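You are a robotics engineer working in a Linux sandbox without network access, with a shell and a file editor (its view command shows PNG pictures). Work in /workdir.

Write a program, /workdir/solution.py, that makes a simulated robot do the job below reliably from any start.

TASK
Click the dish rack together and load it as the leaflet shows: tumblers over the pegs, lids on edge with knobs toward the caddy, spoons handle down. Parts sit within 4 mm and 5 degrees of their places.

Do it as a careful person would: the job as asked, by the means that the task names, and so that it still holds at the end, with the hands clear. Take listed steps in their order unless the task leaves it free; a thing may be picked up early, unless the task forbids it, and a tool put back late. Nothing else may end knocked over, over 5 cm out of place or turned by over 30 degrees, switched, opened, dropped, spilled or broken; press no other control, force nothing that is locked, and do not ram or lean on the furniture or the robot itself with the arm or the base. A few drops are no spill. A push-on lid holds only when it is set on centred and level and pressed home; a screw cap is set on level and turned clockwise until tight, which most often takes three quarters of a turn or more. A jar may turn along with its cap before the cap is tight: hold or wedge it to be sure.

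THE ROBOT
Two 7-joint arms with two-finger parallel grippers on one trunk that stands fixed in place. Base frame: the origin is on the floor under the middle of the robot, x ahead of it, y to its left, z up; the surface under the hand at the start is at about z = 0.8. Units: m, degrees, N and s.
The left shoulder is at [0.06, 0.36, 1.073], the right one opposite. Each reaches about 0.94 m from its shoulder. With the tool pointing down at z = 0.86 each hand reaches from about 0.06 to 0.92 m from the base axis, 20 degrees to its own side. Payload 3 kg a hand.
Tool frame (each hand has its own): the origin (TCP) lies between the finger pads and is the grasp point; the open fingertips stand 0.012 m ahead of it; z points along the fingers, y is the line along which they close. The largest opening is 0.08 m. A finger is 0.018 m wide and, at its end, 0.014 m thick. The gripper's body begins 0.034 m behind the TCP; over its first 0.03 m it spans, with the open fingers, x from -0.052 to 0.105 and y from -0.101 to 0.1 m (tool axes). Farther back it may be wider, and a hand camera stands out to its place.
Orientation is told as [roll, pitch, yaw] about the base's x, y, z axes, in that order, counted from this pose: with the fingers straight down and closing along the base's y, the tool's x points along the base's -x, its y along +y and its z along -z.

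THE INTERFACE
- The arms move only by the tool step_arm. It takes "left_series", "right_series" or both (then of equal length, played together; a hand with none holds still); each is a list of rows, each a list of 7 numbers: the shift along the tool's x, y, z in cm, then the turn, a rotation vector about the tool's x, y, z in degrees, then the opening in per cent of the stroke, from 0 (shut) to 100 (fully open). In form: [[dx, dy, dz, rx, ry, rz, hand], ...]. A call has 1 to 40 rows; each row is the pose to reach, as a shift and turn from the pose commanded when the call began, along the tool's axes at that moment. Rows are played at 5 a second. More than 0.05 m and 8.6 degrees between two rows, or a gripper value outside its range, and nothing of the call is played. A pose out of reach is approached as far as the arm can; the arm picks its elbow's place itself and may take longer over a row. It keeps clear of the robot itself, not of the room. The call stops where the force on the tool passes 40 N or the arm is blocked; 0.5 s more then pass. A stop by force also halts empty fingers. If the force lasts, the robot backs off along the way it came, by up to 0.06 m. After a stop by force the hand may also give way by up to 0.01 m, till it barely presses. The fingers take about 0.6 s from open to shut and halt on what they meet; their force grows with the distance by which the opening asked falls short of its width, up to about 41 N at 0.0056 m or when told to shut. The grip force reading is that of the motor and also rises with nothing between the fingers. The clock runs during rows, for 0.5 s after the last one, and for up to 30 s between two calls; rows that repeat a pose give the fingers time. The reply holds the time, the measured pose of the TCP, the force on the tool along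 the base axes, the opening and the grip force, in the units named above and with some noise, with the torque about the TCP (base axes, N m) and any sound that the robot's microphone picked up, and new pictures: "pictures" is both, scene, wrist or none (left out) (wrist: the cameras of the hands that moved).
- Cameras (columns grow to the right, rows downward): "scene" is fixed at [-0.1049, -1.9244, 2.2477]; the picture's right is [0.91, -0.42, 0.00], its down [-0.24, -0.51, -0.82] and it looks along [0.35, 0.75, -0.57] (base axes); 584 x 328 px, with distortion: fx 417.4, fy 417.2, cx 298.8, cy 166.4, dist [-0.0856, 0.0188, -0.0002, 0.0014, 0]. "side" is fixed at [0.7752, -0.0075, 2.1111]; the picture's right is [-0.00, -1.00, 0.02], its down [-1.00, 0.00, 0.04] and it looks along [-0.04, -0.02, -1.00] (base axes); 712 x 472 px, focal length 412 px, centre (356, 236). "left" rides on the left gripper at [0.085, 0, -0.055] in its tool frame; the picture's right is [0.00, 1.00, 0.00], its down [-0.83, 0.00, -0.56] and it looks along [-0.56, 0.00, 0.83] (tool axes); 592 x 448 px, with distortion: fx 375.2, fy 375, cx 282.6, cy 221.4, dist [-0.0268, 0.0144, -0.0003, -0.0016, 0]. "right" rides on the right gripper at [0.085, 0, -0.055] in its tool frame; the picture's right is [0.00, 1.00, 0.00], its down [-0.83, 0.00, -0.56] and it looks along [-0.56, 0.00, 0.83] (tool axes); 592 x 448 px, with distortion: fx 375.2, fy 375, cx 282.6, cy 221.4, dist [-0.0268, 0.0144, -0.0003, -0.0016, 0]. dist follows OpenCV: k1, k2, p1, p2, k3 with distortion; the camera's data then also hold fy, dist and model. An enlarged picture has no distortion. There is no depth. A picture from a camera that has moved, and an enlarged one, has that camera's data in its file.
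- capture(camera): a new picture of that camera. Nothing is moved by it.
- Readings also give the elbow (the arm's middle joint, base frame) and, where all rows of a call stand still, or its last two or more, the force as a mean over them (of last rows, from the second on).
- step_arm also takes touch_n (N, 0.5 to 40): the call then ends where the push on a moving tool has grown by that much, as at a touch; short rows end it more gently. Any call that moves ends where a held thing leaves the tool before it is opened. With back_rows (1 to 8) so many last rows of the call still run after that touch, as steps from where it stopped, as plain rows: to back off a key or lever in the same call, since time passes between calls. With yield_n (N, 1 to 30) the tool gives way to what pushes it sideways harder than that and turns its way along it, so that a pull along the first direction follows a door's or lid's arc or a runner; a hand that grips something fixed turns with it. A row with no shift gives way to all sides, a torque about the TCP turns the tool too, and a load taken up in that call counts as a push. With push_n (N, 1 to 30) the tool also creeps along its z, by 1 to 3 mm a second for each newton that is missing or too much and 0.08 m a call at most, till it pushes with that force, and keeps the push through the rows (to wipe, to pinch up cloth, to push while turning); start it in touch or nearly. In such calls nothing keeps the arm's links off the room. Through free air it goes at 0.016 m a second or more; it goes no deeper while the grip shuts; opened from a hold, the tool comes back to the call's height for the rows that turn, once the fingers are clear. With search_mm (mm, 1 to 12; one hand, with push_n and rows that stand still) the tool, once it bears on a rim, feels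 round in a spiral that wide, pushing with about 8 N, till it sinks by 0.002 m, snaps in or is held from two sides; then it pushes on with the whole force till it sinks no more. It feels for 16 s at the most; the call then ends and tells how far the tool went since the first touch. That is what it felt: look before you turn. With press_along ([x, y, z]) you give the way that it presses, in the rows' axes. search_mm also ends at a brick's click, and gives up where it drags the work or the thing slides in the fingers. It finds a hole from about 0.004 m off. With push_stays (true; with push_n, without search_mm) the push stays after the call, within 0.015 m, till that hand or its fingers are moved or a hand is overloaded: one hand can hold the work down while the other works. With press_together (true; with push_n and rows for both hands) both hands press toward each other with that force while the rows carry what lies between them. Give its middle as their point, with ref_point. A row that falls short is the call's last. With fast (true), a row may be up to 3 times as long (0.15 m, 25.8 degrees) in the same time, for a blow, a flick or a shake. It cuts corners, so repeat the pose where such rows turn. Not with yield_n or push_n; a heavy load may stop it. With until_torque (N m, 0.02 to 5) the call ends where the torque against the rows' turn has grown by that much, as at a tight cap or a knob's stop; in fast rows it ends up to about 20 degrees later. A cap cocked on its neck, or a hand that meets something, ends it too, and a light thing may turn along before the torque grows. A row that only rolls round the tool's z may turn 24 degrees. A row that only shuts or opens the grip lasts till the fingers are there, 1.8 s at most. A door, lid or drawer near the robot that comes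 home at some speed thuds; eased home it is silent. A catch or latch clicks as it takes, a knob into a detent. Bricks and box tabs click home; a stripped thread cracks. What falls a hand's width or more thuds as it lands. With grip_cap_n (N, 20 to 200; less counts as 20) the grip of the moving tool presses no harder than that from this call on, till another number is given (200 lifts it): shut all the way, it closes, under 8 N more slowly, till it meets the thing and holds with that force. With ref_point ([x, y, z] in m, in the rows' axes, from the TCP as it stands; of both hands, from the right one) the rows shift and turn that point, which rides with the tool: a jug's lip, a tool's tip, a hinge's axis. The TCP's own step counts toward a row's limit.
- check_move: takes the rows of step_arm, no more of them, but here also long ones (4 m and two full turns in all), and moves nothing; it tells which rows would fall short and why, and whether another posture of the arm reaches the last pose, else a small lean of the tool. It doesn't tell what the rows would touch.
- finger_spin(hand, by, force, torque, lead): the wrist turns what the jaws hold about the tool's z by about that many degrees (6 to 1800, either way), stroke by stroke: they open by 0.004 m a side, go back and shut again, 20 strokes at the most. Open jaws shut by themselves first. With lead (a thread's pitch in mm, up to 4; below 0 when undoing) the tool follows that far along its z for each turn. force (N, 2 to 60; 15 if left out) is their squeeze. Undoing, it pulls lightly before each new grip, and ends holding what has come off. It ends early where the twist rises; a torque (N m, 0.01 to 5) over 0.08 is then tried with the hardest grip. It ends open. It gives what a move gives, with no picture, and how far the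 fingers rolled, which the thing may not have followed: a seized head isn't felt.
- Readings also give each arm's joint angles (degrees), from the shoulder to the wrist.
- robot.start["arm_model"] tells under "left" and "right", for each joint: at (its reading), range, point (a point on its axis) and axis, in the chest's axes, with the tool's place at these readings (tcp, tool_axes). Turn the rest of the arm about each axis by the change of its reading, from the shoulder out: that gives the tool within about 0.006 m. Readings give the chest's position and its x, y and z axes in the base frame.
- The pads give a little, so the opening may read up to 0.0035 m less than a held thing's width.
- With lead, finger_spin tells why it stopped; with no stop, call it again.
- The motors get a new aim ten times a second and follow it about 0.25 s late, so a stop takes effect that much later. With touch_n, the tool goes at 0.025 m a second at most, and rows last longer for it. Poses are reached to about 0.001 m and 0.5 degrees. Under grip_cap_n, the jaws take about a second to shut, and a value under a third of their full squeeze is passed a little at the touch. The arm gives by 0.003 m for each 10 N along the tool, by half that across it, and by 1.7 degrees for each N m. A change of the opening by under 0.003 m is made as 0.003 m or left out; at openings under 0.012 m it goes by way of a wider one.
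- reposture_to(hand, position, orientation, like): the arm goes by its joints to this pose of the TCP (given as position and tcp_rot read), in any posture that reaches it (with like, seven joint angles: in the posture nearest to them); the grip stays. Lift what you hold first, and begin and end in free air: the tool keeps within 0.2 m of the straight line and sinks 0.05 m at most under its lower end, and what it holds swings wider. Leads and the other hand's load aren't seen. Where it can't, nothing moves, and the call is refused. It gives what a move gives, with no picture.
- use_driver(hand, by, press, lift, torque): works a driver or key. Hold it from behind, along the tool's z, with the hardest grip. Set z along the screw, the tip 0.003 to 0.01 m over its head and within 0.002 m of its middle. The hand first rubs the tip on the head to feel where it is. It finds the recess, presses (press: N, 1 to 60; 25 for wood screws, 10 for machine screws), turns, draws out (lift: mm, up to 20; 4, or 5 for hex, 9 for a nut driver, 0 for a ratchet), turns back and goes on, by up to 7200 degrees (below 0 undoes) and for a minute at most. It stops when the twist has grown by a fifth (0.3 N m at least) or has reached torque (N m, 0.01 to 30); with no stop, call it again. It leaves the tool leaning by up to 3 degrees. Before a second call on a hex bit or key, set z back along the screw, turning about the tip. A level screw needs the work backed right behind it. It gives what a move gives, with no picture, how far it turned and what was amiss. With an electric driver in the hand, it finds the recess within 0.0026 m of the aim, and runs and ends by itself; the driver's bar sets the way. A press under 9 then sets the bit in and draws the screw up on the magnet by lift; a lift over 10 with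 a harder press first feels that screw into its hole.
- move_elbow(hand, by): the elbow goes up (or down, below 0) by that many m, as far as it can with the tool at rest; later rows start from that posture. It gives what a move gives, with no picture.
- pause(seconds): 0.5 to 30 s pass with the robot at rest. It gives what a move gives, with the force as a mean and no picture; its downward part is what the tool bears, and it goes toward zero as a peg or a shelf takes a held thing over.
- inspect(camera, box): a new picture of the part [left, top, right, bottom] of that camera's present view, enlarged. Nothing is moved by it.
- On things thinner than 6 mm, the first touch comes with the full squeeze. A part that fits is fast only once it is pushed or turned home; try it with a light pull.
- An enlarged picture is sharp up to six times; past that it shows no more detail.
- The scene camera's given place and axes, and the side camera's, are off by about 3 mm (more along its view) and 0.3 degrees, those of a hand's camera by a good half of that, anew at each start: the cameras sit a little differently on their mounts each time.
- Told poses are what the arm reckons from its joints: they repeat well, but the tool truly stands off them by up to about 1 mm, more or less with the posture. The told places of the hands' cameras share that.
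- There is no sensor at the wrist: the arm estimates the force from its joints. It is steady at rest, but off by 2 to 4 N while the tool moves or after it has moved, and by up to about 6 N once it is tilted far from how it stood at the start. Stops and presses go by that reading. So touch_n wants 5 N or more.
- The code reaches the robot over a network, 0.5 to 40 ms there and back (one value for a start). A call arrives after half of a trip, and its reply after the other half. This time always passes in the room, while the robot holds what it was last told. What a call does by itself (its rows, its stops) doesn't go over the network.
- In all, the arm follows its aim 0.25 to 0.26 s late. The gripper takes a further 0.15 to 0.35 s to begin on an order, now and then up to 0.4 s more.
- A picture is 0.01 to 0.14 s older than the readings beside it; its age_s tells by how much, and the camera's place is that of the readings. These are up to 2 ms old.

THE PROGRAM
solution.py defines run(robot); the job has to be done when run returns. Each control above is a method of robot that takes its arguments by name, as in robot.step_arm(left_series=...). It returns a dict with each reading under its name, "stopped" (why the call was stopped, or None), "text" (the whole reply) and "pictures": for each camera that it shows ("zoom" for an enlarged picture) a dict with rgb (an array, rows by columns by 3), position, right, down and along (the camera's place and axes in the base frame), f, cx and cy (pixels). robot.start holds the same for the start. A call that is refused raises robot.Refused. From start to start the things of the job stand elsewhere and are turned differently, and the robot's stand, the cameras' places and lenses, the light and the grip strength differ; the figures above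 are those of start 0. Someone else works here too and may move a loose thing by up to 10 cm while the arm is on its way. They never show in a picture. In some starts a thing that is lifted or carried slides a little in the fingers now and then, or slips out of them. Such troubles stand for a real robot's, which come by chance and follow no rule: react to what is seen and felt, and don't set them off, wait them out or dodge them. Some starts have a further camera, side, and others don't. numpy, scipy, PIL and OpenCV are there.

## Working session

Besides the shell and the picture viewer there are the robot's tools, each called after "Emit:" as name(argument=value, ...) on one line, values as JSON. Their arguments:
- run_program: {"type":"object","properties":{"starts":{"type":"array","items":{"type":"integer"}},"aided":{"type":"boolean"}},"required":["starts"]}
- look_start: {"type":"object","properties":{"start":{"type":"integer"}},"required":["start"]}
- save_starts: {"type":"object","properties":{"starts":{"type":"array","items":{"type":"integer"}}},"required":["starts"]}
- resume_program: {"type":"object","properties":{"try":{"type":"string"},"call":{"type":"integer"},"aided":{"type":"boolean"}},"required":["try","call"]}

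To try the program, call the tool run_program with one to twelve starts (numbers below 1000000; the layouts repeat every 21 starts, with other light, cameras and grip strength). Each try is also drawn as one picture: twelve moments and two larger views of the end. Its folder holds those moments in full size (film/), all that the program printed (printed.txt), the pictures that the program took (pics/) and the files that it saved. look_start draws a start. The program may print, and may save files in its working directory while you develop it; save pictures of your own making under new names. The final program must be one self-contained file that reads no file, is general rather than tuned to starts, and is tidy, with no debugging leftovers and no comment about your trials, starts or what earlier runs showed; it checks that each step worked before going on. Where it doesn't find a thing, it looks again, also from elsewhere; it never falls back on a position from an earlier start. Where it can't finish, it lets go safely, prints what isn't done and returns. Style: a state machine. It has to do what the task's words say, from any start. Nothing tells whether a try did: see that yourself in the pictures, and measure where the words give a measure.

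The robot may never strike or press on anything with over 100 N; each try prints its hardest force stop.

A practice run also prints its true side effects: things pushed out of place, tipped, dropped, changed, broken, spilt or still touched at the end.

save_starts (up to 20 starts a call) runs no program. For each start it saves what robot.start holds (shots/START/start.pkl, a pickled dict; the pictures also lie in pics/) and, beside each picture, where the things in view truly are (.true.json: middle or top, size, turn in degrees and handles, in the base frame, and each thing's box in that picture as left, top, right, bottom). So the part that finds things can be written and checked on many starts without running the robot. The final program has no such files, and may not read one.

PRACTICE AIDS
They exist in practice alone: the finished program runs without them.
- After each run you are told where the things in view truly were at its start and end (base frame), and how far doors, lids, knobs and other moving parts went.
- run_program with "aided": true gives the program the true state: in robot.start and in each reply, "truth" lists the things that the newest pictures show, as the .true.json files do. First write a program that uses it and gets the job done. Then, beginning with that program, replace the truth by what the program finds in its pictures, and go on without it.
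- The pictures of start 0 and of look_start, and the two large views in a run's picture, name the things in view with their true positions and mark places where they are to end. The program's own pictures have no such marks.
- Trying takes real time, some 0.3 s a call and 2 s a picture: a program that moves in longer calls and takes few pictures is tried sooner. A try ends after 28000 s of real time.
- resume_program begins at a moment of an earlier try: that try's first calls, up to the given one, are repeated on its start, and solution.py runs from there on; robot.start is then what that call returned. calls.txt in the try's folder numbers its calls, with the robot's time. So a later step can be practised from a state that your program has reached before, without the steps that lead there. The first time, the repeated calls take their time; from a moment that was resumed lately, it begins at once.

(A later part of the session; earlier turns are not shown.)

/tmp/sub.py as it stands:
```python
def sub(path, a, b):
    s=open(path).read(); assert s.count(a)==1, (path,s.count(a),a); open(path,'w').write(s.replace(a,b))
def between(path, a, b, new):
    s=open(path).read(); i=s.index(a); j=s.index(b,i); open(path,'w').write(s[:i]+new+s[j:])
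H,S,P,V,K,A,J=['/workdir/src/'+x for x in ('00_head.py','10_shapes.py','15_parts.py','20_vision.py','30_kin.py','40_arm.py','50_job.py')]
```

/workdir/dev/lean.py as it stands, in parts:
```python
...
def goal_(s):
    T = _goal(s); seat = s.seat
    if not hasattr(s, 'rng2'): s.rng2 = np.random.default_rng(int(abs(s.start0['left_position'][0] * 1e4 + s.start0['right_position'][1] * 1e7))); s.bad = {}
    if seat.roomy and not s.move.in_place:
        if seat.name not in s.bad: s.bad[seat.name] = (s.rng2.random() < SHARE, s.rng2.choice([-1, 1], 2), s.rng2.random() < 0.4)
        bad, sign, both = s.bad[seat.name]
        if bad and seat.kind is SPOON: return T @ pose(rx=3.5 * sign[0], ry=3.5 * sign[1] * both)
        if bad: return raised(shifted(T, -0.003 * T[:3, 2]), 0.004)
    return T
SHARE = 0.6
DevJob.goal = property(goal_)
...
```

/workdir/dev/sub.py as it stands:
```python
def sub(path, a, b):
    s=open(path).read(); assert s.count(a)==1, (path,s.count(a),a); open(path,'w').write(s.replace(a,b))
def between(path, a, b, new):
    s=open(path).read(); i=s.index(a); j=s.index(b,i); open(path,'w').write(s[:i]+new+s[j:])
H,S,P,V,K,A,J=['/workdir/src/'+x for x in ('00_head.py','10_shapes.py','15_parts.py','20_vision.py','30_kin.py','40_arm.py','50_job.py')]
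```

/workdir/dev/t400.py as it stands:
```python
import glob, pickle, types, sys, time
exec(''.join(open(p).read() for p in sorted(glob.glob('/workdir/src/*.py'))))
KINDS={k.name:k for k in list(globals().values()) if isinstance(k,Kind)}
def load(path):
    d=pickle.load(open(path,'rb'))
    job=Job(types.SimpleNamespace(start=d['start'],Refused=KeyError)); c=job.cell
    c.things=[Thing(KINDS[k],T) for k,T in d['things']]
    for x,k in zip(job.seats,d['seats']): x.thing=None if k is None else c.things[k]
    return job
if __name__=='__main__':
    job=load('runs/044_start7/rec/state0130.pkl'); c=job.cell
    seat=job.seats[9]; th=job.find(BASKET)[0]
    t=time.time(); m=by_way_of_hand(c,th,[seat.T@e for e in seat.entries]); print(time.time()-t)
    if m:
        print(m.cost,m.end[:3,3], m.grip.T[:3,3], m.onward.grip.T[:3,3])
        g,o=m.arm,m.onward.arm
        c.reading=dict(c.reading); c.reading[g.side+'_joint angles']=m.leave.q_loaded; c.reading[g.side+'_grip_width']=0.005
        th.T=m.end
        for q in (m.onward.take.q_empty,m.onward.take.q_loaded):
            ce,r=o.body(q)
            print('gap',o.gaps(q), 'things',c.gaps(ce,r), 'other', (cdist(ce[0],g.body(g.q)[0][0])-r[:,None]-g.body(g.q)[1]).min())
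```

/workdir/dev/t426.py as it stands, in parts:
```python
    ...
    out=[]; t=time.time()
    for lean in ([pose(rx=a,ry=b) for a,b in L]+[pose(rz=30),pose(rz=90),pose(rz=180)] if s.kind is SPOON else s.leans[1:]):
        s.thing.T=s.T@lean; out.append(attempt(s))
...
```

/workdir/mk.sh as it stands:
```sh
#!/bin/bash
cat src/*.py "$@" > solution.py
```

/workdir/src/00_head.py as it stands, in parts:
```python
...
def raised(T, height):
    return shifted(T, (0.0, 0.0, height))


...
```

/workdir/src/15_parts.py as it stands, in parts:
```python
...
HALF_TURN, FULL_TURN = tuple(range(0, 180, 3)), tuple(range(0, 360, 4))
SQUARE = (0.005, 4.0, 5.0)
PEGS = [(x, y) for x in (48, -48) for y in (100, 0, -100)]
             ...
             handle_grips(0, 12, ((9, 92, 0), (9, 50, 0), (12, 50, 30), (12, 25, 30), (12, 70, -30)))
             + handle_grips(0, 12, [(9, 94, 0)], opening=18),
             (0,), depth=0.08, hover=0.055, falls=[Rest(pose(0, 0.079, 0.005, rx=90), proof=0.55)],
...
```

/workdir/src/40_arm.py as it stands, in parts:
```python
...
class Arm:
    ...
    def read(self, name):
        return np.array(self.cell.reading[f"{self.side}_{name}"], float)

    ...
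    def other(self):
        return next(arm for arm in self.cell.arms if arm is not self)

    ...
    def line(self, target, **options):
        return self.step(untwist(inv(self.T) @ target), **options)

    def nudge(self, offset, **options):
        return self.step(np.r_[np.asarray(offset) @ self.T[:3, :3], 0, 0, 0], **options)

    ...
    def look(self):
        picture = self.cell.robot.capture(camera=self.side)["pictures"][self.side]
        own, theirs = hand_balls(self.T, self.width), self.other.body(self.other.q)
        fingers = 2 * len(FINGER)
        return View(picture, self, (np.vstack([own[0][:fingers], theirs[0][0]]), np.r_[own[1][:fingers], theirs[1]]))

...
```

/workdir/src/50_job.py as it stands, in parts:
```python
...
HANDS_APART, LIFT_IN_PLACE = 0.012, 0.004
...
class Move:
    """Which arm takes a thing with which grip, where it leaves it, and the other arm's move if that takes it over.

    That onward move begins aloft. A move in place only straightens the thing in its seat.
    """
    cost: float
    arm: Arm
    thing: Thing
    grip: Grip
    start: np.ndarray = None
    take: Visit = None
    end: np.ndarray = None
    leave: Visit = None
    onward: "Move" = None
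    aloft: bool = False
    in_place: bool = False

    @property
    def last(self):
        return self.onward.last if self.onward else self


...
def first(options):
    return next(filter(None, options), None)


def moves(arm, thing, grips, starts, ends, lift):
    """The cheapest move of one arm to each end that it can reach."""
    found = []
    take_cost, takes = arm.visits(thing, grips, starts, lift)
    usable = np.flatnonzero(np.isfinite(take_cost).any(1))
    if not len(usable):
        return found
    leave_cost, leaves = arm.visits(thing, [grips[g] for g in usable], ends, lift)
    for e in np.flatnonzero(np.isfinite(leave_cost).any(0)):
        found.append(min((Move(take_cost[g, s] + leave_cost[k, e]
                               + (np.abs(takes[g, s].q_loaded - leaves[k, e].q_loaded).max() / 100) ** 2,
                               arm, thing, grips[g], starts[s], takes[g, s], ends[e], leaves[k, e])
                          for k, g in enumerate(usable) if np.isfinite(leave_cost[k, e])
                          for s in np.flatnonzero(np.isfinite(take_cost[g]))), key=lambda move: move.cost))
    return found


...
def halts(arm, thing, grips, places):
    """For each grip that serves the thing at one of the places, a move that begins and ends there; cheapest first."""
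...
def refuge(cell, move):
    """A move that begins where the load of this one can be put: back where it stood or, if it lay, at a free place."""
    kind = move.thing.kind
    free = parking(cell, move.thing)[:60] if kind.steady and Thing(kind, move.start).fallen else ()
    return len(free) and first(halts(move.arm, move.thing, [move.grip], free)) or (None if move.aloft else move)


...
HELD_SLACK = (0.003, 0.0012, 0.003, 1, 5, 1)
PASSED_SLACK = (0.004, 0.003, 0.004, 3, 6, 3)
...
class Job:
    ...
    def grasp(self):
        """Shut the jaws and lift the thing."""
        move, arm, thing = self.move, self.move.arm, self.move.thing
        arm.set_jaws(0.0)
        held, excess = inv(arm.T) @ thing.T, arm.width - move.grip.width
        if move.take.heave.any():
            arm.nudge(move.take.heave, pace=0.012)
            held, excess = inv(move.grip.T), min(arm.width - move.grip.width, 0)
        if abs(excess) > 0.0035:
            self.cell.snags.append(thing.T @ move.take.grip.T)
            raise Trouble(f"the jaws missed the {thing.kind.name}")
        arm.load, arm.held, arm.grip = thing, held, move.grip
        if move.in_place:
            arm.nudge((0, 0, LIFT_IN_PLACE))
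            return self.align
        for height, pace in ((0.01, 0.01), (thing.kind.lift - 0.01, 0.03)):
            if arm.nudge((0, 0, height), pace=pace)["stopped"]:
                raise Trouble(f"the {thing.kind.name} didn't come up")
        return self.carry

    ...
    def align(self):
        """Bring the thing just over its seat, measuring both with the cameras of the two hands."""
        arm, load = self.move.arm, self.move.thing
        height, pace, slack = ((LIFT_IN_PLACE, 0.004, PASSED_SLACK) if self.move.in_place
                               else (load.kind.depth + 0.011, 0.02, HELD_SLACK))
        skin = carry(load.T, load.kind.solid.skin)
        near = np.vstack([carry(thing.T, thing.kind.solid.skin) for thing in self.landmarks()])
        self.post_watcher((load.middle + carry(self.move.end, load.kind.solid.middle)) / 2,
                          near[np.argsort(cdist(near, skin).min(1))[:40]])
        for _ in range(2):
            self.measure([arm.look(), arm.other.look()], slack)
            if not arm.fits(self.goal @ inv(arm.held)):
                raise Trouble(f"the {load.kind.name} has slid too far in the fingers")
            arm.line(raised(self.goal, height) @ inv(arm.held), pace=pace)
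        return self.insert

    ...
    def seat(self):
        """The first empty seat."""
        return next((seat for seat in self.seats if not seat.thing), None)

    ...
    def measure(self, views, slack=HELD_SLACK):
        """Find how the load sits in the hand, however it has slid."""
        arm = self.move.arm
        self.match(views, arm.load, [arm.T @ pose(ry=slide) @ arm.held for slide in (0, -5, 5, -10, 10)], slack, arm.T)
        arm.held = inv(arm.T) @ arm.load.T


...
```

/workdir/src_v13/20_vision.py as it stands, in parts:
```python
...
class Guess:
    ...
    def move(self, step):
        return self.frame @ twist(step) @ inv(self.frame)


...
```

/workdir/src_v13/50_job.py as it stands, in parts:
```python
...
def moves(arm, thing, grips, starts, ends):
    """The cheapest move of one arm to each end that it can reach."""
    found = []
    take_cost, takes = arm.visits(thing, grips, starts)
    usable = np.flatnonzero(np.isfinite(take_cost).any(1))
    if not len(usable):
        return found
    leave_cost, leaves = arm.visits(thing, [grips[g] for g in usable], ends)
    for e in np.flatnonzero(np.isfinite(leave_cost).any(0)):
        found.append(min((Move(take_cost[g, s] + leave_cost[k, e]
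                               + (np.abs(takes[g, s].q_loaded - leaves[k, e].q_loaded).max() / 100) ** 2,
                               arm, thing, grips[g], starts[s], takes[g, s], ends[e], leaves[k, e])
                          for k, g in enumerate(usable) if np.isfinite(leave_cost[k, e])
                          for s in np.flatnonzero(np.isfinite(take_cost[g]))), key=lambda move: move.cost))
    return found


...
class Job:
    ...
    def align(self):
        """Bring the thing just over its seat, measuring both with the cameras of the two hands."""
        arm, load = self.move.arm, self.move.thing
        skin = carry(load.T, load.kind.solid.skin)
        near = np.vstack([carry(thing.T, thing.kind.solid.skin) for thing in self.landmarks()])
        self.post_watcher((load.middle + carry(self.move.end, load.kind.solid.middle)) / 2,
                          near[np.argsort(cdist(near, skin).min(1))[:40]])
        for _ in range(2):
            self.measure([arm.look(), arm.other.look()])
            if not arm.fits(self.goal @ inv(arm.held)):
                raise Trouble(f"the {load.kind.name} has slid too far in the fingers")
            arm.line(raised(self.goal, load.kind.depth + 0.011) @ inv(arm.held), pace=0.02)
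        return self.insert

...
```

```bash
cd /workdir && awk '/^#576 spoon 2 r0\/5 \[802/,/^#619 spoon 2 r0\/5 IN/' runs/063_start345/log.txt | cut -c1-190 | head -120
```

```text
#576 spoon 2 r0/5 [802.4 -239.8 1046.3] [802.5 -247.7 967.7]
STATE approach spoon 2
  #577 t=835.1 l repo p=[0.5674, 0.4344, 1.364] r=[-12.6, -22.9, 27.4] F=[-1.3, -2.4, -0.6] w=0.0799
  #578 t=837.4 l repo p=[0.3723, 0.4984, 1.2488] r=[0.0, -10.1, 24.1] F=[1.4, -0.1, -0.4] w=0.0799
  #579 t=838.1 r repo p=[0.7979, -0.3021, 1.0648] r=[-4.7, -84.5, 90.7] F=[-1.1, 1.0, 0.1] w=0.0799
    fit@580 approach spoon [-0.4 0.4 0.1] [-0.0 0.0 -1.0] s=0.88 n=80
  #581 t=839.6 r step p=[0.8, -0.2662, 1.0624] r=[-1.0, -84.2, 85.9] F=[-1.3, 0.6, -0.8] w=0.0301
    fit@582 approach spoon [-1.6 3.2 -0.0] [-0.0 -0.0 -0.6] s=0.41 n=30
    fit@582 approach spoon [-1.5 2.0 -0.6] [-0.7 -0.4 -0.9] s=0.45 n=34
  #583 t=841.1 r step p=[0.7994, -0.2432, 1.0603] r=[-4.1, -83.9, 88.5] F=[-1.7, 0.5, -1.2] w=0.0301
STATE grasp spoon 2
  #584 t=842.2 r step p=[0.7993, -0.243, 1.0601] r=[-3.9, -83.9, 88.2] F=[-1.6, 0.5, -0.6] w=0.0115
  #585 t=843.0 r step p=[0.7993, -0.243, 1.0641] r=[-4.0, -83.9, 88.4] F=[-1.4, 0.7, -1.6] w=0.0115
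STATE align spoon 2
  #586 t=845.5 l repo p=[0.6339, -0.1019, 1.1701] r=[0.2, -35.5, -40.1] F=[-1.7, -0.1, -0.1] w=0.0799
    fit@587 align spoon [2.2 1.3 -3.1] [-0.7 -1.1 -0.4] s=0.78 n=19 | caddy [-0.1 -1.5 0.1] [-0.1 -0.0 -0.0] s=0.62 n=54
    fit@587 align spoon [2.5 1.2 -2.9] [-0.7 3.1 0.0] s=0.78 n=19 | caddy [-0.1 -1.5 0.1] [-0.1 -0.0 -0.0] s=0.62 n=54
    fit@587 align spoon [-0.7 -0.1 0.5] [-0.3 2.3 0.5] s=0.31 n=10 | caddy [-0.4 -1.8 -0.2] [-0.1 -0.0 -0.0] s=0.63 n=55
    fit@587 align spoon [2.4 1.1 -1.4] [-0.3 5.7 0.1] s=0.71 n=24 | caddy [-0.1 -1.7 -0.1] [-0.1 -0.0 -0.0] s=0.62 n=55
    fit@587 align spoon [2.3 0.7 -1.2] [0.1 3.1 -0.0] s=0.54 n=22 | caddy [-0.2 -1.4 0.1] [-0.1 -0.0 -0.0] s=0.61 n=53
    fit@587 align spoon [0.5 0.0 -0.7] [-0.4 0.2 0.2] s=0.82 n=20 | caddy [-0.3 -1.8 -0.1] [-0.1 -0.0 -0.0] s=0.62 n=54
  #589 t=849.8 r step p=[0.8028, -0.2541, 1.0665] r=[-4.4, -88.5, 89.2] F=[-1.0, 1.2, -1.2] w=0.0115
      TRUE 589 step ('spoon', 762, -246, 1003, 0, 176) (16 listed)
    fit@590 align spoon [-0.7 -0.3 0.1] [0.7 -0.3 0.2] s=0.78 n=22 | caddy [0.2 0.4 0.5] [-0.0 -0.1 0.1] s=0.65 n=59
    fit@590 align spoon [-0.4 -1.5 -1.0] [0.4 3.8 1.3] s=0.80 n=31 | caddy [-0.0 0.4 0.5] [0.0 -0.1 0.1] s=0.65 n=59
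    fit@590 align spoon [-0.8 -0.3 0.1] [0.7 -4.8 -0.5] s=0.77 n=21 | caddy [0.2 0.4 0.5] [-0.0 -0.1 0.1] s=0.65 n=58
    fit@590 align spoon [0.3 0.9 -0.1] [-0.5 3.1 0.3] s=0.37 n=30 | caddy [0.4 0.4 0.5] [-0.0 -0.1 0.0] s=0.65 n=58
    fit@590 align spoon [-0.9 -0.4 -0.1] [0.7 -9.1 -1.3] s=0.77 n=22 | caddy [0.1 0.4 0.4] [-0.0 -0.1 0.1] s=0.65 n=58
    fit@590 align spoon [0.2 -0.1 0.0] [0.2 0.2 0.1] s=0.78 n=28 | caddy [0.2 0.4 0.5] [-0.0 -0.1 0.1] s=0.65 n=59
  #592 t=853.0 r step p=[0.8011, -0.2514, 1.0662] r=[-32.1, -87.0, 117.4] F=[-1.4, 0.3, -0.9] w=0.0115
      TRUE 592 step ('spoon', 763, -246, 1003, 0, 176) (16 listed)
STATE insert spoon 2
  #593 t=853.8 r step p=[0.8004, -0.252, 1.0619] r=[-24.0, -86.8, 109.8] F=[-1.3, 1.1, -0.5] w=0.0115
STATE release spoon 2
  #594 t=854.9 r step p=[0.8005, -0.252, 1.0619] r=[-24.0, -86.8, 109.8] F=[-1.1, 1.0, -0.4] w=0.0295
  #595 t=856.0 r step p=[0.7963, -0.3066, 1.0624] r=[-23.3, -86.8, 109.1] F=[-0.1, 1.0, -0.5] w=0.0295
  #596 t=857.3 r step p=[0.7965, -0.3073, 1.0625] r=[-25.9, -86.6, 111.4] F=[-0.2, 0.8, -0.8] w=0.0799
STATE check spoon 2
    fit@597 check spoon [0.5 0.1 -0.1] [0.0 0.3 -0.3] s=0.15 n=7 | caddy [1.6 0.6 -0.9] [-0.0 -0.0 0.1] s=0.69 n=49
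    fit@597 check spoon [1.6 1.3 -0.1] [-2.5 1.8 0.1] s=0.67 n=67 | caddy [1.6 0.4 -0.9] [0.0 -0.0 0.1] s=0.70 n=50
    fit@597 check spoon [-0.5 -0.8 -0.2] [1.0 -0.6 0.1] s=0.09 n=3 | caddy [1.7 0.7 -0.8] [-0.0 -0.0 0.1] s=0.69 n=49
    fit@597 check spoon [0.3 0.4 0.1] [-0.1 0.3 0.2] s=0.11 n=5 | caddy [1.5 0.5 -0.9] [-0.0 -0.0 0.1] s=0.69 n=47
    fit@597 check spoon [-0.5 -0.3 0.1] [0.6 -0.8 -0.3] s=0.17 n=12 | caddy [1.7 0.7 -0.8] [-0.0 -0.0 0.1] s=0.69 n=46
    fit@597 check spoon [-0.1 -0.2 0.3] [1.0 -1.0 0.2] s=0.16 n=6 | caddy [1.6 0.5 -0.9] [-0.0 -0.0 0.1] s=0.69 n=47
    fit@597 check spoon [0.1 0.1 0.4] [0.2 -0.2 0.4] s=0.24 n=4 | caddy [1.4 0.4 -1.0] [-0.0 -0.0 0.1] s=0.69 n=48
    fit@597 check spoon [-0.7 -0.7 0.2] [0.4 -0.3 -0.5] s=0.12 n=2 | caddy [1.6 0.6 -0.8] [-0.0 -0.0 0.1] s=0.69 n=47
    fit@597 check spoon [-0.4 -0.7 0.4] [0.1 -0.6 -0.3] s=0.15 n=13 | caddy [1.5 0.5 -0.9] [-0.0 -0.0 0.1] s=0.69 n=48
    fit@597 check spoon [-0.2 -0.7 -0.3] [0.6 -0.4 -0.1] s=0.13 n=4 | caddy [1.8 0.8 -0.7] [-0.0 -0.0 0.1] s=0.70 n=49
    fit@597 check spoon [0.6 1.2 -0.2] [-0.2 -0.0 -0.1] s=0.24 n=10 | caddy [1.5 0.3 -1.0] [-0.0 -0.0 0.1] s=0.70 n=50
    fit@597 check spoon [1.0 -0.1 0.0] [0.1 0.5 0.1] s=0.08 n=4 | caddy [1.6 0.6 -0.9] [-0.0 -0.0 0.1] s=0.69 n=47
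    fit@597 check spoon [-0.4 -0.1 0.3] [-0.0 0.2 0.3] s=0.16 n=9 | caddy [1.6 0.6 -0.9] [-0.0 -0.0 0.1] s=0.69 n=47
    fit@597 check spoon [0.5 -0.4 -0.3] [0.3 0.1 0.3] s=0.21 n=21 | caddy [1.7 0.8 -0.8] [-0.0 -0.0 0.1] s=0.69 n=49
    fit@597 check spoon [0.4 -0.6 0.1] [1.0 -0.0 -0.3] s=0.22 n=11 | caddy [1.7 0.7 -0.8] [-0.0 -0.0 0.1] s=0.70 n=50
    fit@597 check spoon [-1.1 -0.6 -0.2] [-0.6 0.4 -0.3] s=0.30 n=28 | caddy [1.8 0.8 -0.7] [-0.0 -0.0 0.1] s=0.70 n=50
    fit@597 check spoon [0.8 -0.3 0.2] [0.1 0.6 0.1] s=0.07 n=2 | caddy [1.6 0.5 -0.9] [-0.0 -0.0 0.1] s=0.69 n=46
    fit@597 check spoon [-0.2 0.4 -0.0] [-0.4 -0.1 0.3] s=0.12 n=8 | caddy [1.6 0.5 -0.9] [-0.0 -0.0 0.1] s=0.69 n=47
    fit@597 check spoon [0.2 0.2 -0.2] [-0.0 0.1 0.6] s=0.70 n=71 | caddy [1.6 0.6 -0.8] [0.0 -0.0 0.1] s=0.69 n=47
#576 spoon 2 r0/5 [0.2 9.0 0.1] 8.8 
#576 spoon 2 r0/5 IN PLACE [9.1 8.8 8.9]
STATE choose spoon 3
#598 spoon 2 r10/8 [804.1 -239.0 1045.3] [803.9 -248.4 967.3]
STATE approach spoon 2
  #599 t=866.1 l repo p=[0.3716, 0.4995, 1.2494] r=[-0.1, -10.3, 24.0] F=[-1.3, -1.8, -0.2] w=0.0799
  #600 t=866.9 r repo p=[0.8008, -0.3002, 1.0695] r=[9.2, -80.9, 77.9] F=[-0.5, 0.0, -0.1] w=0.0799
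    fit@601 approach spoon [0.1 0.4 0.1] [-0.0 0.0 0.0] s=0.82 n=71
  #602 t=868.4 r step p=[0.8036, -0.2637, 1.0646] r=[9.0, -80.9, 77.6] F=[-2.3, 0.8, -1.1] w=0.0182
    fit@603 approach spoon [-2.5 3.6 -0.1] [0.0 -0.0 -0.6] s=0.40 n=13
    fit@603 approach spoon [-2.2 2.2 -2.5] [1.8 -1.1 0.1] s=0.49 n=43
  #604 t=869.9 r step p=[0.8019, -0.2415, 1.0627] r=[8.9, -81.0, 77.7] F=[-0.9, 0.5, 0.3] w=0.0182
STATE grasp spoon 2
  #605 t=871.0 r step p=[0.8019, -0.2416, 1.0615] r=[6.2, -80.7, 80.4] F=[-1.0, 0.2, 0.3] w=0.0115
  #606 t=871.7 r step p=[0.8019, -0.2415, 1.0658] r=[6.0, -80.7, 80.6] F=[-1.4, 0.9, -0.8] w=0.0115
STATE align spoon 2
  #607 t=875.1 l repo p=[0.6358, -0.0999, 1.1694] r=[-0.3, -35.9, -39.8] F=[-1.4, -1.1, -0.4] w=0.0799
    fit@608 align spoon [1.6 1.4 -3.5] [-0.2 -1.2 -0.5] s=0.89 n=24 | caddy [-0.5 -0.3 0.3] [-0.0 -0.0 0.0] s=0.68 n=59
  #610 t=878.4 r step p=[0.8034, -0.2538, 1.0669] r=[-12.4, -88.5, 98.5] F=[-1.7, 0.6, -0.2] w=0.0115
      TRUE 610 step ('spoon', 764, -246, 1003, 0, 176) (16 listed)
    fit@611 align spoon [0.6 -0.9 -1.0] [0.6 0.0 0.2] s=0.76 n=22 | caddy [-0.9 0.2 0.1] [-0.0 -0.1 -0.1] s=0.65 n=57
    fit@611 align spoon [0.7 -0.9 -0.9] [0.4 4.2 1.0] s=0.74 n=9 | caddy [-0.9 0.2 0.1] [-0.0 -0.1 -0.1] s=0.65 n=55
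    fit@611 align spoon [0.4 -0.7 -0.9] [0.7 -4.3 -0.6] s=0.76 n=21 | caddy [-0.9 0.2 0.1] [-0.0 -0.1 -0.1] s=0.65 n=55
    fit@611 align spoon [0.2 -0.3 -0.8] [-0.8 5.4 1.3] s=0.35 n=33 | caddy [-0.8 0.2 0.1] [-0.0 -0.1 -0.1] s=0.65 n=56
    fit@611 align spoon [0.1 0.3 0.1] [0.7 -8.4 -1.7] s=0.75 n=16 | caddy [-0.7 0.2 0.1] [-0.0 -0.1 -0.1] s=0.65 n=55
    fit@611 align spoon [0.1 -0.2 -0.0] [0.3 0.0 -0.1] s=0.76 n=17 | caddy [-0.8 0.2 0.1] [-0.0 -0.1 -0.1] s=0.65 n=56
  #613 t=881.4 r step p=[0.8026, -0.2529, 1.068] r=[-13.0, -88.5, 99.6] F=[-1.4, 0.6, -0.3] w=0.0115
STATE insert spoon 2
  #614 t=882.1 r step p=[0.8017, -0.252, 1.0639] r=[-22.0, -88.1, 108.7] F=[-1.4, 0.8, -0.3] w=0.0115
STATE release spoon 2
  #615 t=883.5 r step p=[0.8018, -0.2521, 1.0639] r=[-21.8, -88.0, 108.5] F=[-1.5, 0.8, -0.1] w=0.0176
  #616 t=884.6 r step p=[0.7985, -0.3068, 1.0639] r=[-21.2, -88.0, 107.8] F=[-1.2, 1.9, -1.1] w=0.0176
  #617 t=886.3 r step p=[0.799, -0.307, 1.0641] r=[-21.3, -88.0, 108.3] F=[-1.5, 2.1, -1.7] w=0.0799
STATE check spoon 2
    fit@618 check spoon [-0.4 -2.7 0.0] [0.7 1.3 -0.5] s=0.25 n=19 | caddy [2.4 -0.1 -0.2] [0.0 0.1 0.1] s=0.76 n=64
    fit@618 check spoon [0.2 0.1 -0.4] [0.1 0.2 -0.2] s=0.25 n=14 | caddy [2.3 -0.4 -0.4] [0.0 0.1 0.1] s=0.76 n=63
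    fit@618 check spoon [4.2 0.2 0.2] [-1.2 0.9 -0.6] s=0.86 n=77 | caddy [2.2 -0.4 -0.4] [0.0 0.1 0.1] s=0.76 n=64
#598 spoon 2 r10/8 [1.9 -7.6 0.2] 4.8 
#598 spoon 2 r10/8 IN PLACE [7.8 4.8 4.9]
STATE choose spoon 3
#619 spoon 2 r0/5 [805.6 -256.2 1045.5] [804.7 -249.0 967.2]
STATE approach spoon 2
  #620 t=890.6 l repo p=[0.3722, 0.4984, 1.2492] r=[0.2, -10.1, 24.0] F=[-0.4, -1.5, -0.3] w=0.0799
  #621 t=891.4 r repo p=[0.8002, -0.3207, 1.0547] r=[-179.9, -85.6, -94.4] F=[-1.9, 2.0, -0.3] w=0.0799
    fit@622 approach spoon [-0.0 -0.3 0.1] [-0.1 0.0 1.5] s=0.66 n=44
    fit@622 approach spoon [0.1 1.2 1.9] [-0.1 -0.3 1.0] s=0.63 n=47
  #623 t=892.4 r step p=[0.8043, -0.2862, 1.0555] r=[171.8, -85.6, -85.2] F=[-2.4, 1.0, -0.5] w=0.0302
    fit@624 approach spoon [-0.8 -0.3 0.2] [-0.1 -0.0 -1.6] s=0.67 n=58
    fit@624 approach spoon [0.3 0.4 1.6] [-0.2 -1.1 -2.1] s=0.69 n=55
  #625 t=893.8 r step p=[0.8036, -0.2659, 1.0574] r=[171.2, -85.6, -85.6] F=[-1.5, 1.1, -1.0] w=0.0302
STATE grasp spoon 2
  #626 t=894.9 r step p=[0.8037, -0.266, 1.0573] r=[171.1, -85.6, -85.5] F=[-1.5, 1.1, -1.0] w=0.0113
  #627 t=895.6 r step p=[0.804, -0.266, 1.0614] r=[170.8, -85.7, -85.2] F=[-1.0, 1.4, -1.8] w=0.0113
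STATE align spoon 2
  #628 t=898.9 l repo p=[0.5423, -0.0078, 1.2772] r=[0.1, -29.4, -6.0] F=[-1.8, -1.2, -0.1] w=0.0799
  #629 t=900.4 l repo p=[0.5992, -0.177, 1.169] r=[0.0, -35.7, -20.0] F=[-3.1, 0.4, -1.5] w=0.0799
    fit@630 align spoon [0.9 -0.8 -1.2] [0.4 -0.7 0.9] s=0.80 n=41 | caddy [-1.3 -0.1 0.5] [0.0 0.1 -0.1] s=0.68 n=42
  #632 t=903.2 r step p=[0.801, -0.2552, 1.064] r=[-52.1, -88.7, 138.7] F=[-2.0, 0.0, -1.2] w=0.0113
    fit@633 align spoon [0.5 -0.4 -0.3] [-0.4 0.3 0.2] s=0.66 n=22 | caddy [-0.7 0.2 0.3] [0.0 0.0 -0.1] s=0.62 n=45
    fit@633 align spoon [0.8 0.7 -0.3] [0.3 3.6 -0.2] s=0.36 n=25 | caddy [-0.7 0.2 0.3] [0.0 0.0 -0.1] s=0.62 n=49
    fit@633 align spoon [1.3 0.5 -0.0] [-0.4 -3.9 -0.6] s=0.62 n=9 | caddy [-0.6 0.3 0.3] [0.0 0.0 -0.1] s=0.62 n=46
    fit@633 align spoon [-0.6 0.5 -2.4] [-0.5 1.3 -0.1] s=0.38 n=6 | caddy [-0.6 0.3 0.3] [0.0 0.0 -0.1] s=0.63 n=46
    fit@633 align spoon [0.7 -0.0 1.6] [1.8 -1.6 -0.2] s=0.62 n=29 | caddy [-0.7 0.2 0.3] [0.0 0.0 -0.1] s=0.62 n=47
```

```bash
cd /workdir && grep -n "aloft\|in_place\|IN_PLACE" src/*.py; cat > /tmp/e.py <<'EOF'
exec(open('/workdir/dev/sub.py').read())
sub(J,'[grips[g] for g in usable], ends, lift)','[grips[g] for g in usable], ends)')
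sub(J,'''            arm.nudge((0, 0, LIFT_IN_PLACE))
            return self.align
''','''            arm.nudge((0, 0, LIFT_IN_PLACE))
            arm.line(raised(self.goal, LIFT_IN_PLACE) @ inv(held), pace=0.004)
''')
sub(J,'''        height, pace, slack = ((LIFT_IN_PLACE, 0.004, PASSED_SLACK) if self.move.in_place
                               else (load.kind.depth + 0.011, 0.02, HELD_SLACK))
''','')
sub(J,'self.measure([arm.look(), arm.other.look()], slack)','self.measure([arm.look(), arm.other.look()])')
sub(J,'raised(self.goal, height) @ inv(arm.held), pace=pace)','raised(self.goal, load.kind.depth + 0.011) @ inv(arm.held), pace=0.02)')
sub(J,'''            if move.in_place:
                arm.load = None
''','')
sub(J,'''    return len(free) and first(halts(move.arm, move.thing, [move.grip], free)) or (None if move.aloft else move)
''','''    back = None if move.aloft or move.in_place else move
    return len(free) and first(halts(move.arm, move.thing, [move.grip], free)) or back
''')
sub(J,'A move in place only straightens the thing in its seat.','A move in place rights the thing in its seat, lifts it out and sets it in anew.')
sub(J,'"""Shut the jaws and lift the thing."""','"""Shut the jaws and lift the thing; one that stands askew in its seat is first set upright there."""')
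sub(P,'SQUARE = (0.005, 4.0, 5.0)','SQUARE = (0.005, 5.0, 8.0)')
sub(P,'[(9, 94, 0)], opening=18','((9, 94, 0), (9, 95, 6)), opening=18')
EOF
python /tmp/e.py; sed -i 's/^L=.*/L=[(5.2,0),(-5.2,0),(7.5,0),(-7.5,0),(10,0),(-10,0),(0,5),(0,-5),(6.5,5),(6.5,-5),(-6.5,5),(-6.5,-5)]/; s/+\[pose(rz=30),pose(rz=90),pose(rz=180)\]/+[pose(rz=20)]/' dev/t426.py;  python dev/t426.py runs/061_start345/rec/state0577.pkl;  awk 'length>120' src/*.py
```

```text
src/50_job.py:6:HANDS_APART, LIFT_IN_PLACE = 0.012, 0.004
src/50_job.py:13:    That onward move begins aloft. A move in place only straightens the thing in its seat.
src/50_job.py:24:    aloft: bool = False
src/50_job.py:25:    in_place: bool = False
src/50_job.py:89:    return len(free) and first(halts(move.arm, move.thing, [move.grip], free)) or (None if move.aloft else move)
src/50_job.py:145:                           onward=replace(taking, start=places[k] @ twin, take=visits[1][k], aloft=True))
src/50_job.py:350:        if move.in_place:
src/50_job.py:351:            arm.nudge((0, 0, LIFT_IN_PLACE))
src/50_job.py:404:        height, pace, slack = ((LIFT_IN_PLACE, 0.004, PASSED_SLACK) if self.move.in_place
src/50_job.py:486:            if move.in_place:
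src/50_job.py:558:                if move := cheapest(self.cell, seat.thing, grips, goals, seat.handicap, LIFT_IN_PLACE):
src/50_job.py:559:                    self.move, self.entry = replace(move, in_place=True), inv(seat.T) @ move.end
lid 1 l 4/ 2.7 l 4/ 2.7 l 4/ 2.6 l 4/ 2.7 0.2s
lid 2 l 4/ 2.8 l 4/ 2.8 l 4/ 2.7 r 4/ 2.8 0.2s
lid 3 l 5/ 5.4 r 5/ 6.6 l 5/ 4.9 -------- 0.2s
lid 4 -------- -------- -------- -------- 0.1s
spoon 1 r 0/ 5.6 r 0/ 6.2 r10/ 8.2 -------- r10/ 8.2 -------- r10/ 8.4 r10/ 9.0 r10/ 8.6 r10/ 8.6 -------- -------- -------- 0.1s
spoon 2 r 0/ 4.6 r 0/ 5.2 r10/ 7.3 -------- r10/ 7.3 -------- r10/ 7.6 r10/ 7.6 r10/ 7.8 r10/ 7.9 -------- -------- -------- 0.1s
spoon 3 r 0/ 4.4 r 0/ 4.9 r10/ 7.0 -------- r10/ 7.0 -------- r10/ 7.3 r10/ 7.4 r10/ 7.6 r10/ 7.6 -------- -------- -------- 0.1s
spoon 4 r 0/ 4.3 r 0/ 4.8 r10/ 6.9 -------- r10/ 6.9 -------- r10/ 7.3 r10/ 7.3 r10/ 7.5 r10/ 7.5 -------- -------- -------- 0.1s
spoon 5 r 0/ 4.3 r 0/ 4.8 r10/ 6.9 -------- r10/ 6.9 -------- r10/ 7.3 r10/ 7.2 r10/ 6.9 r10/ 7.5 -------- -------- -------- 0.1s
neighbours -5 0 -------- -------- -------- -------- -------- -------- -------- -------- -------- -------- -------- --------
neighbours -5 5 -------- -------- -------- -------- -------- -------- -------- -------- -------- -------- -------- --------
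neighbours 5 5 -------- -------- -------- -------- -------- -------- -------- -------- -------- -------- -------- --------
```

```bash
cd /workdir && sed -i 's/((9, 94, 0), (9, 95, 6))/((9, 94, 0), (9, 95, -6))/' src/15_parts.py;  python dev/t426.py runs/061_start345/rec/state0577.pkl | sed -n 5,9p; ./mk.sh dev/wrap.py dev/drop.py dev/track.py dev/lean.py
```

```text
spoon 1 r 0/ 5.6 r 0/ 6.2 r11/ 8.1 r11/ 7.9 r11/ 8.2 r11/ 8.3 r11/ 8.2 r11/ 8.4 r10/ 8.6 r11/ 8.6 r11/ 8.2 r11/ 8.7 -------- 0.1s
spoon 2 r 0/ 4.6 r 0/ 5.2 r11/ 7.2 r11/ 6.8 r11/ 7.2 r11/ 7.2 r11/ 7.4 r11/ 7.5 r10/ 7.8 r10/ 7.9 r11/ 7.3 r11/ 7.3 -------- 0.1s
spoon 3 r 0/ 4.4 r 0/ 4.9 r11/ 6.9 r11/ 6.6 r10/ 7.0 r11/ 6.9 r11/ 7.2 r11/ 7.2 r10/ 7.6 r10/ 7.6 r11/ 7.1 r11/ 7.1 -------- 0.1s
spoon 4 r 0/ 4.3 r 0/ 4.8 r11/ 6.9 r11/ 6.5 r10/ 6.9 r11/ 6.8 r11/ 7.1 r11/ 7.1 r10/ 7.5 r10/ 7.5 r11/ 7.0 r11/ 7.0 -------- 0.1s
spoon 5 r 0/ 4.3 r 0/ 4.8 r11/ 6.9 r11/ 6.5 r10/ 6.9 r11/ 6.8 r11/ 6.6 r11/ 7.1 r11/ 6.7 r10/ 7.5 r11/ 7.0 r11/ 6.9 -------- 0.1s
```

```bash
cd /workdir && sed -i 's/^SHARE = 0.6/SHARE = 0.8/; s/shifted(T, -0.003 \* T\[:3, 2\]), 0.004)/shifted(T, -0.0045 * T[:3, 2]), 0.004)/' dev/lean.py && ./mk.sh dev/wrap.py dev/drop.py dev/track.py dev/lean.py && grep -n "0.0045" solution.py
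```

```text
2397:        if bad: return raised(shifted(T, -0.0045 * T[:3, 2]), 0.004)
```

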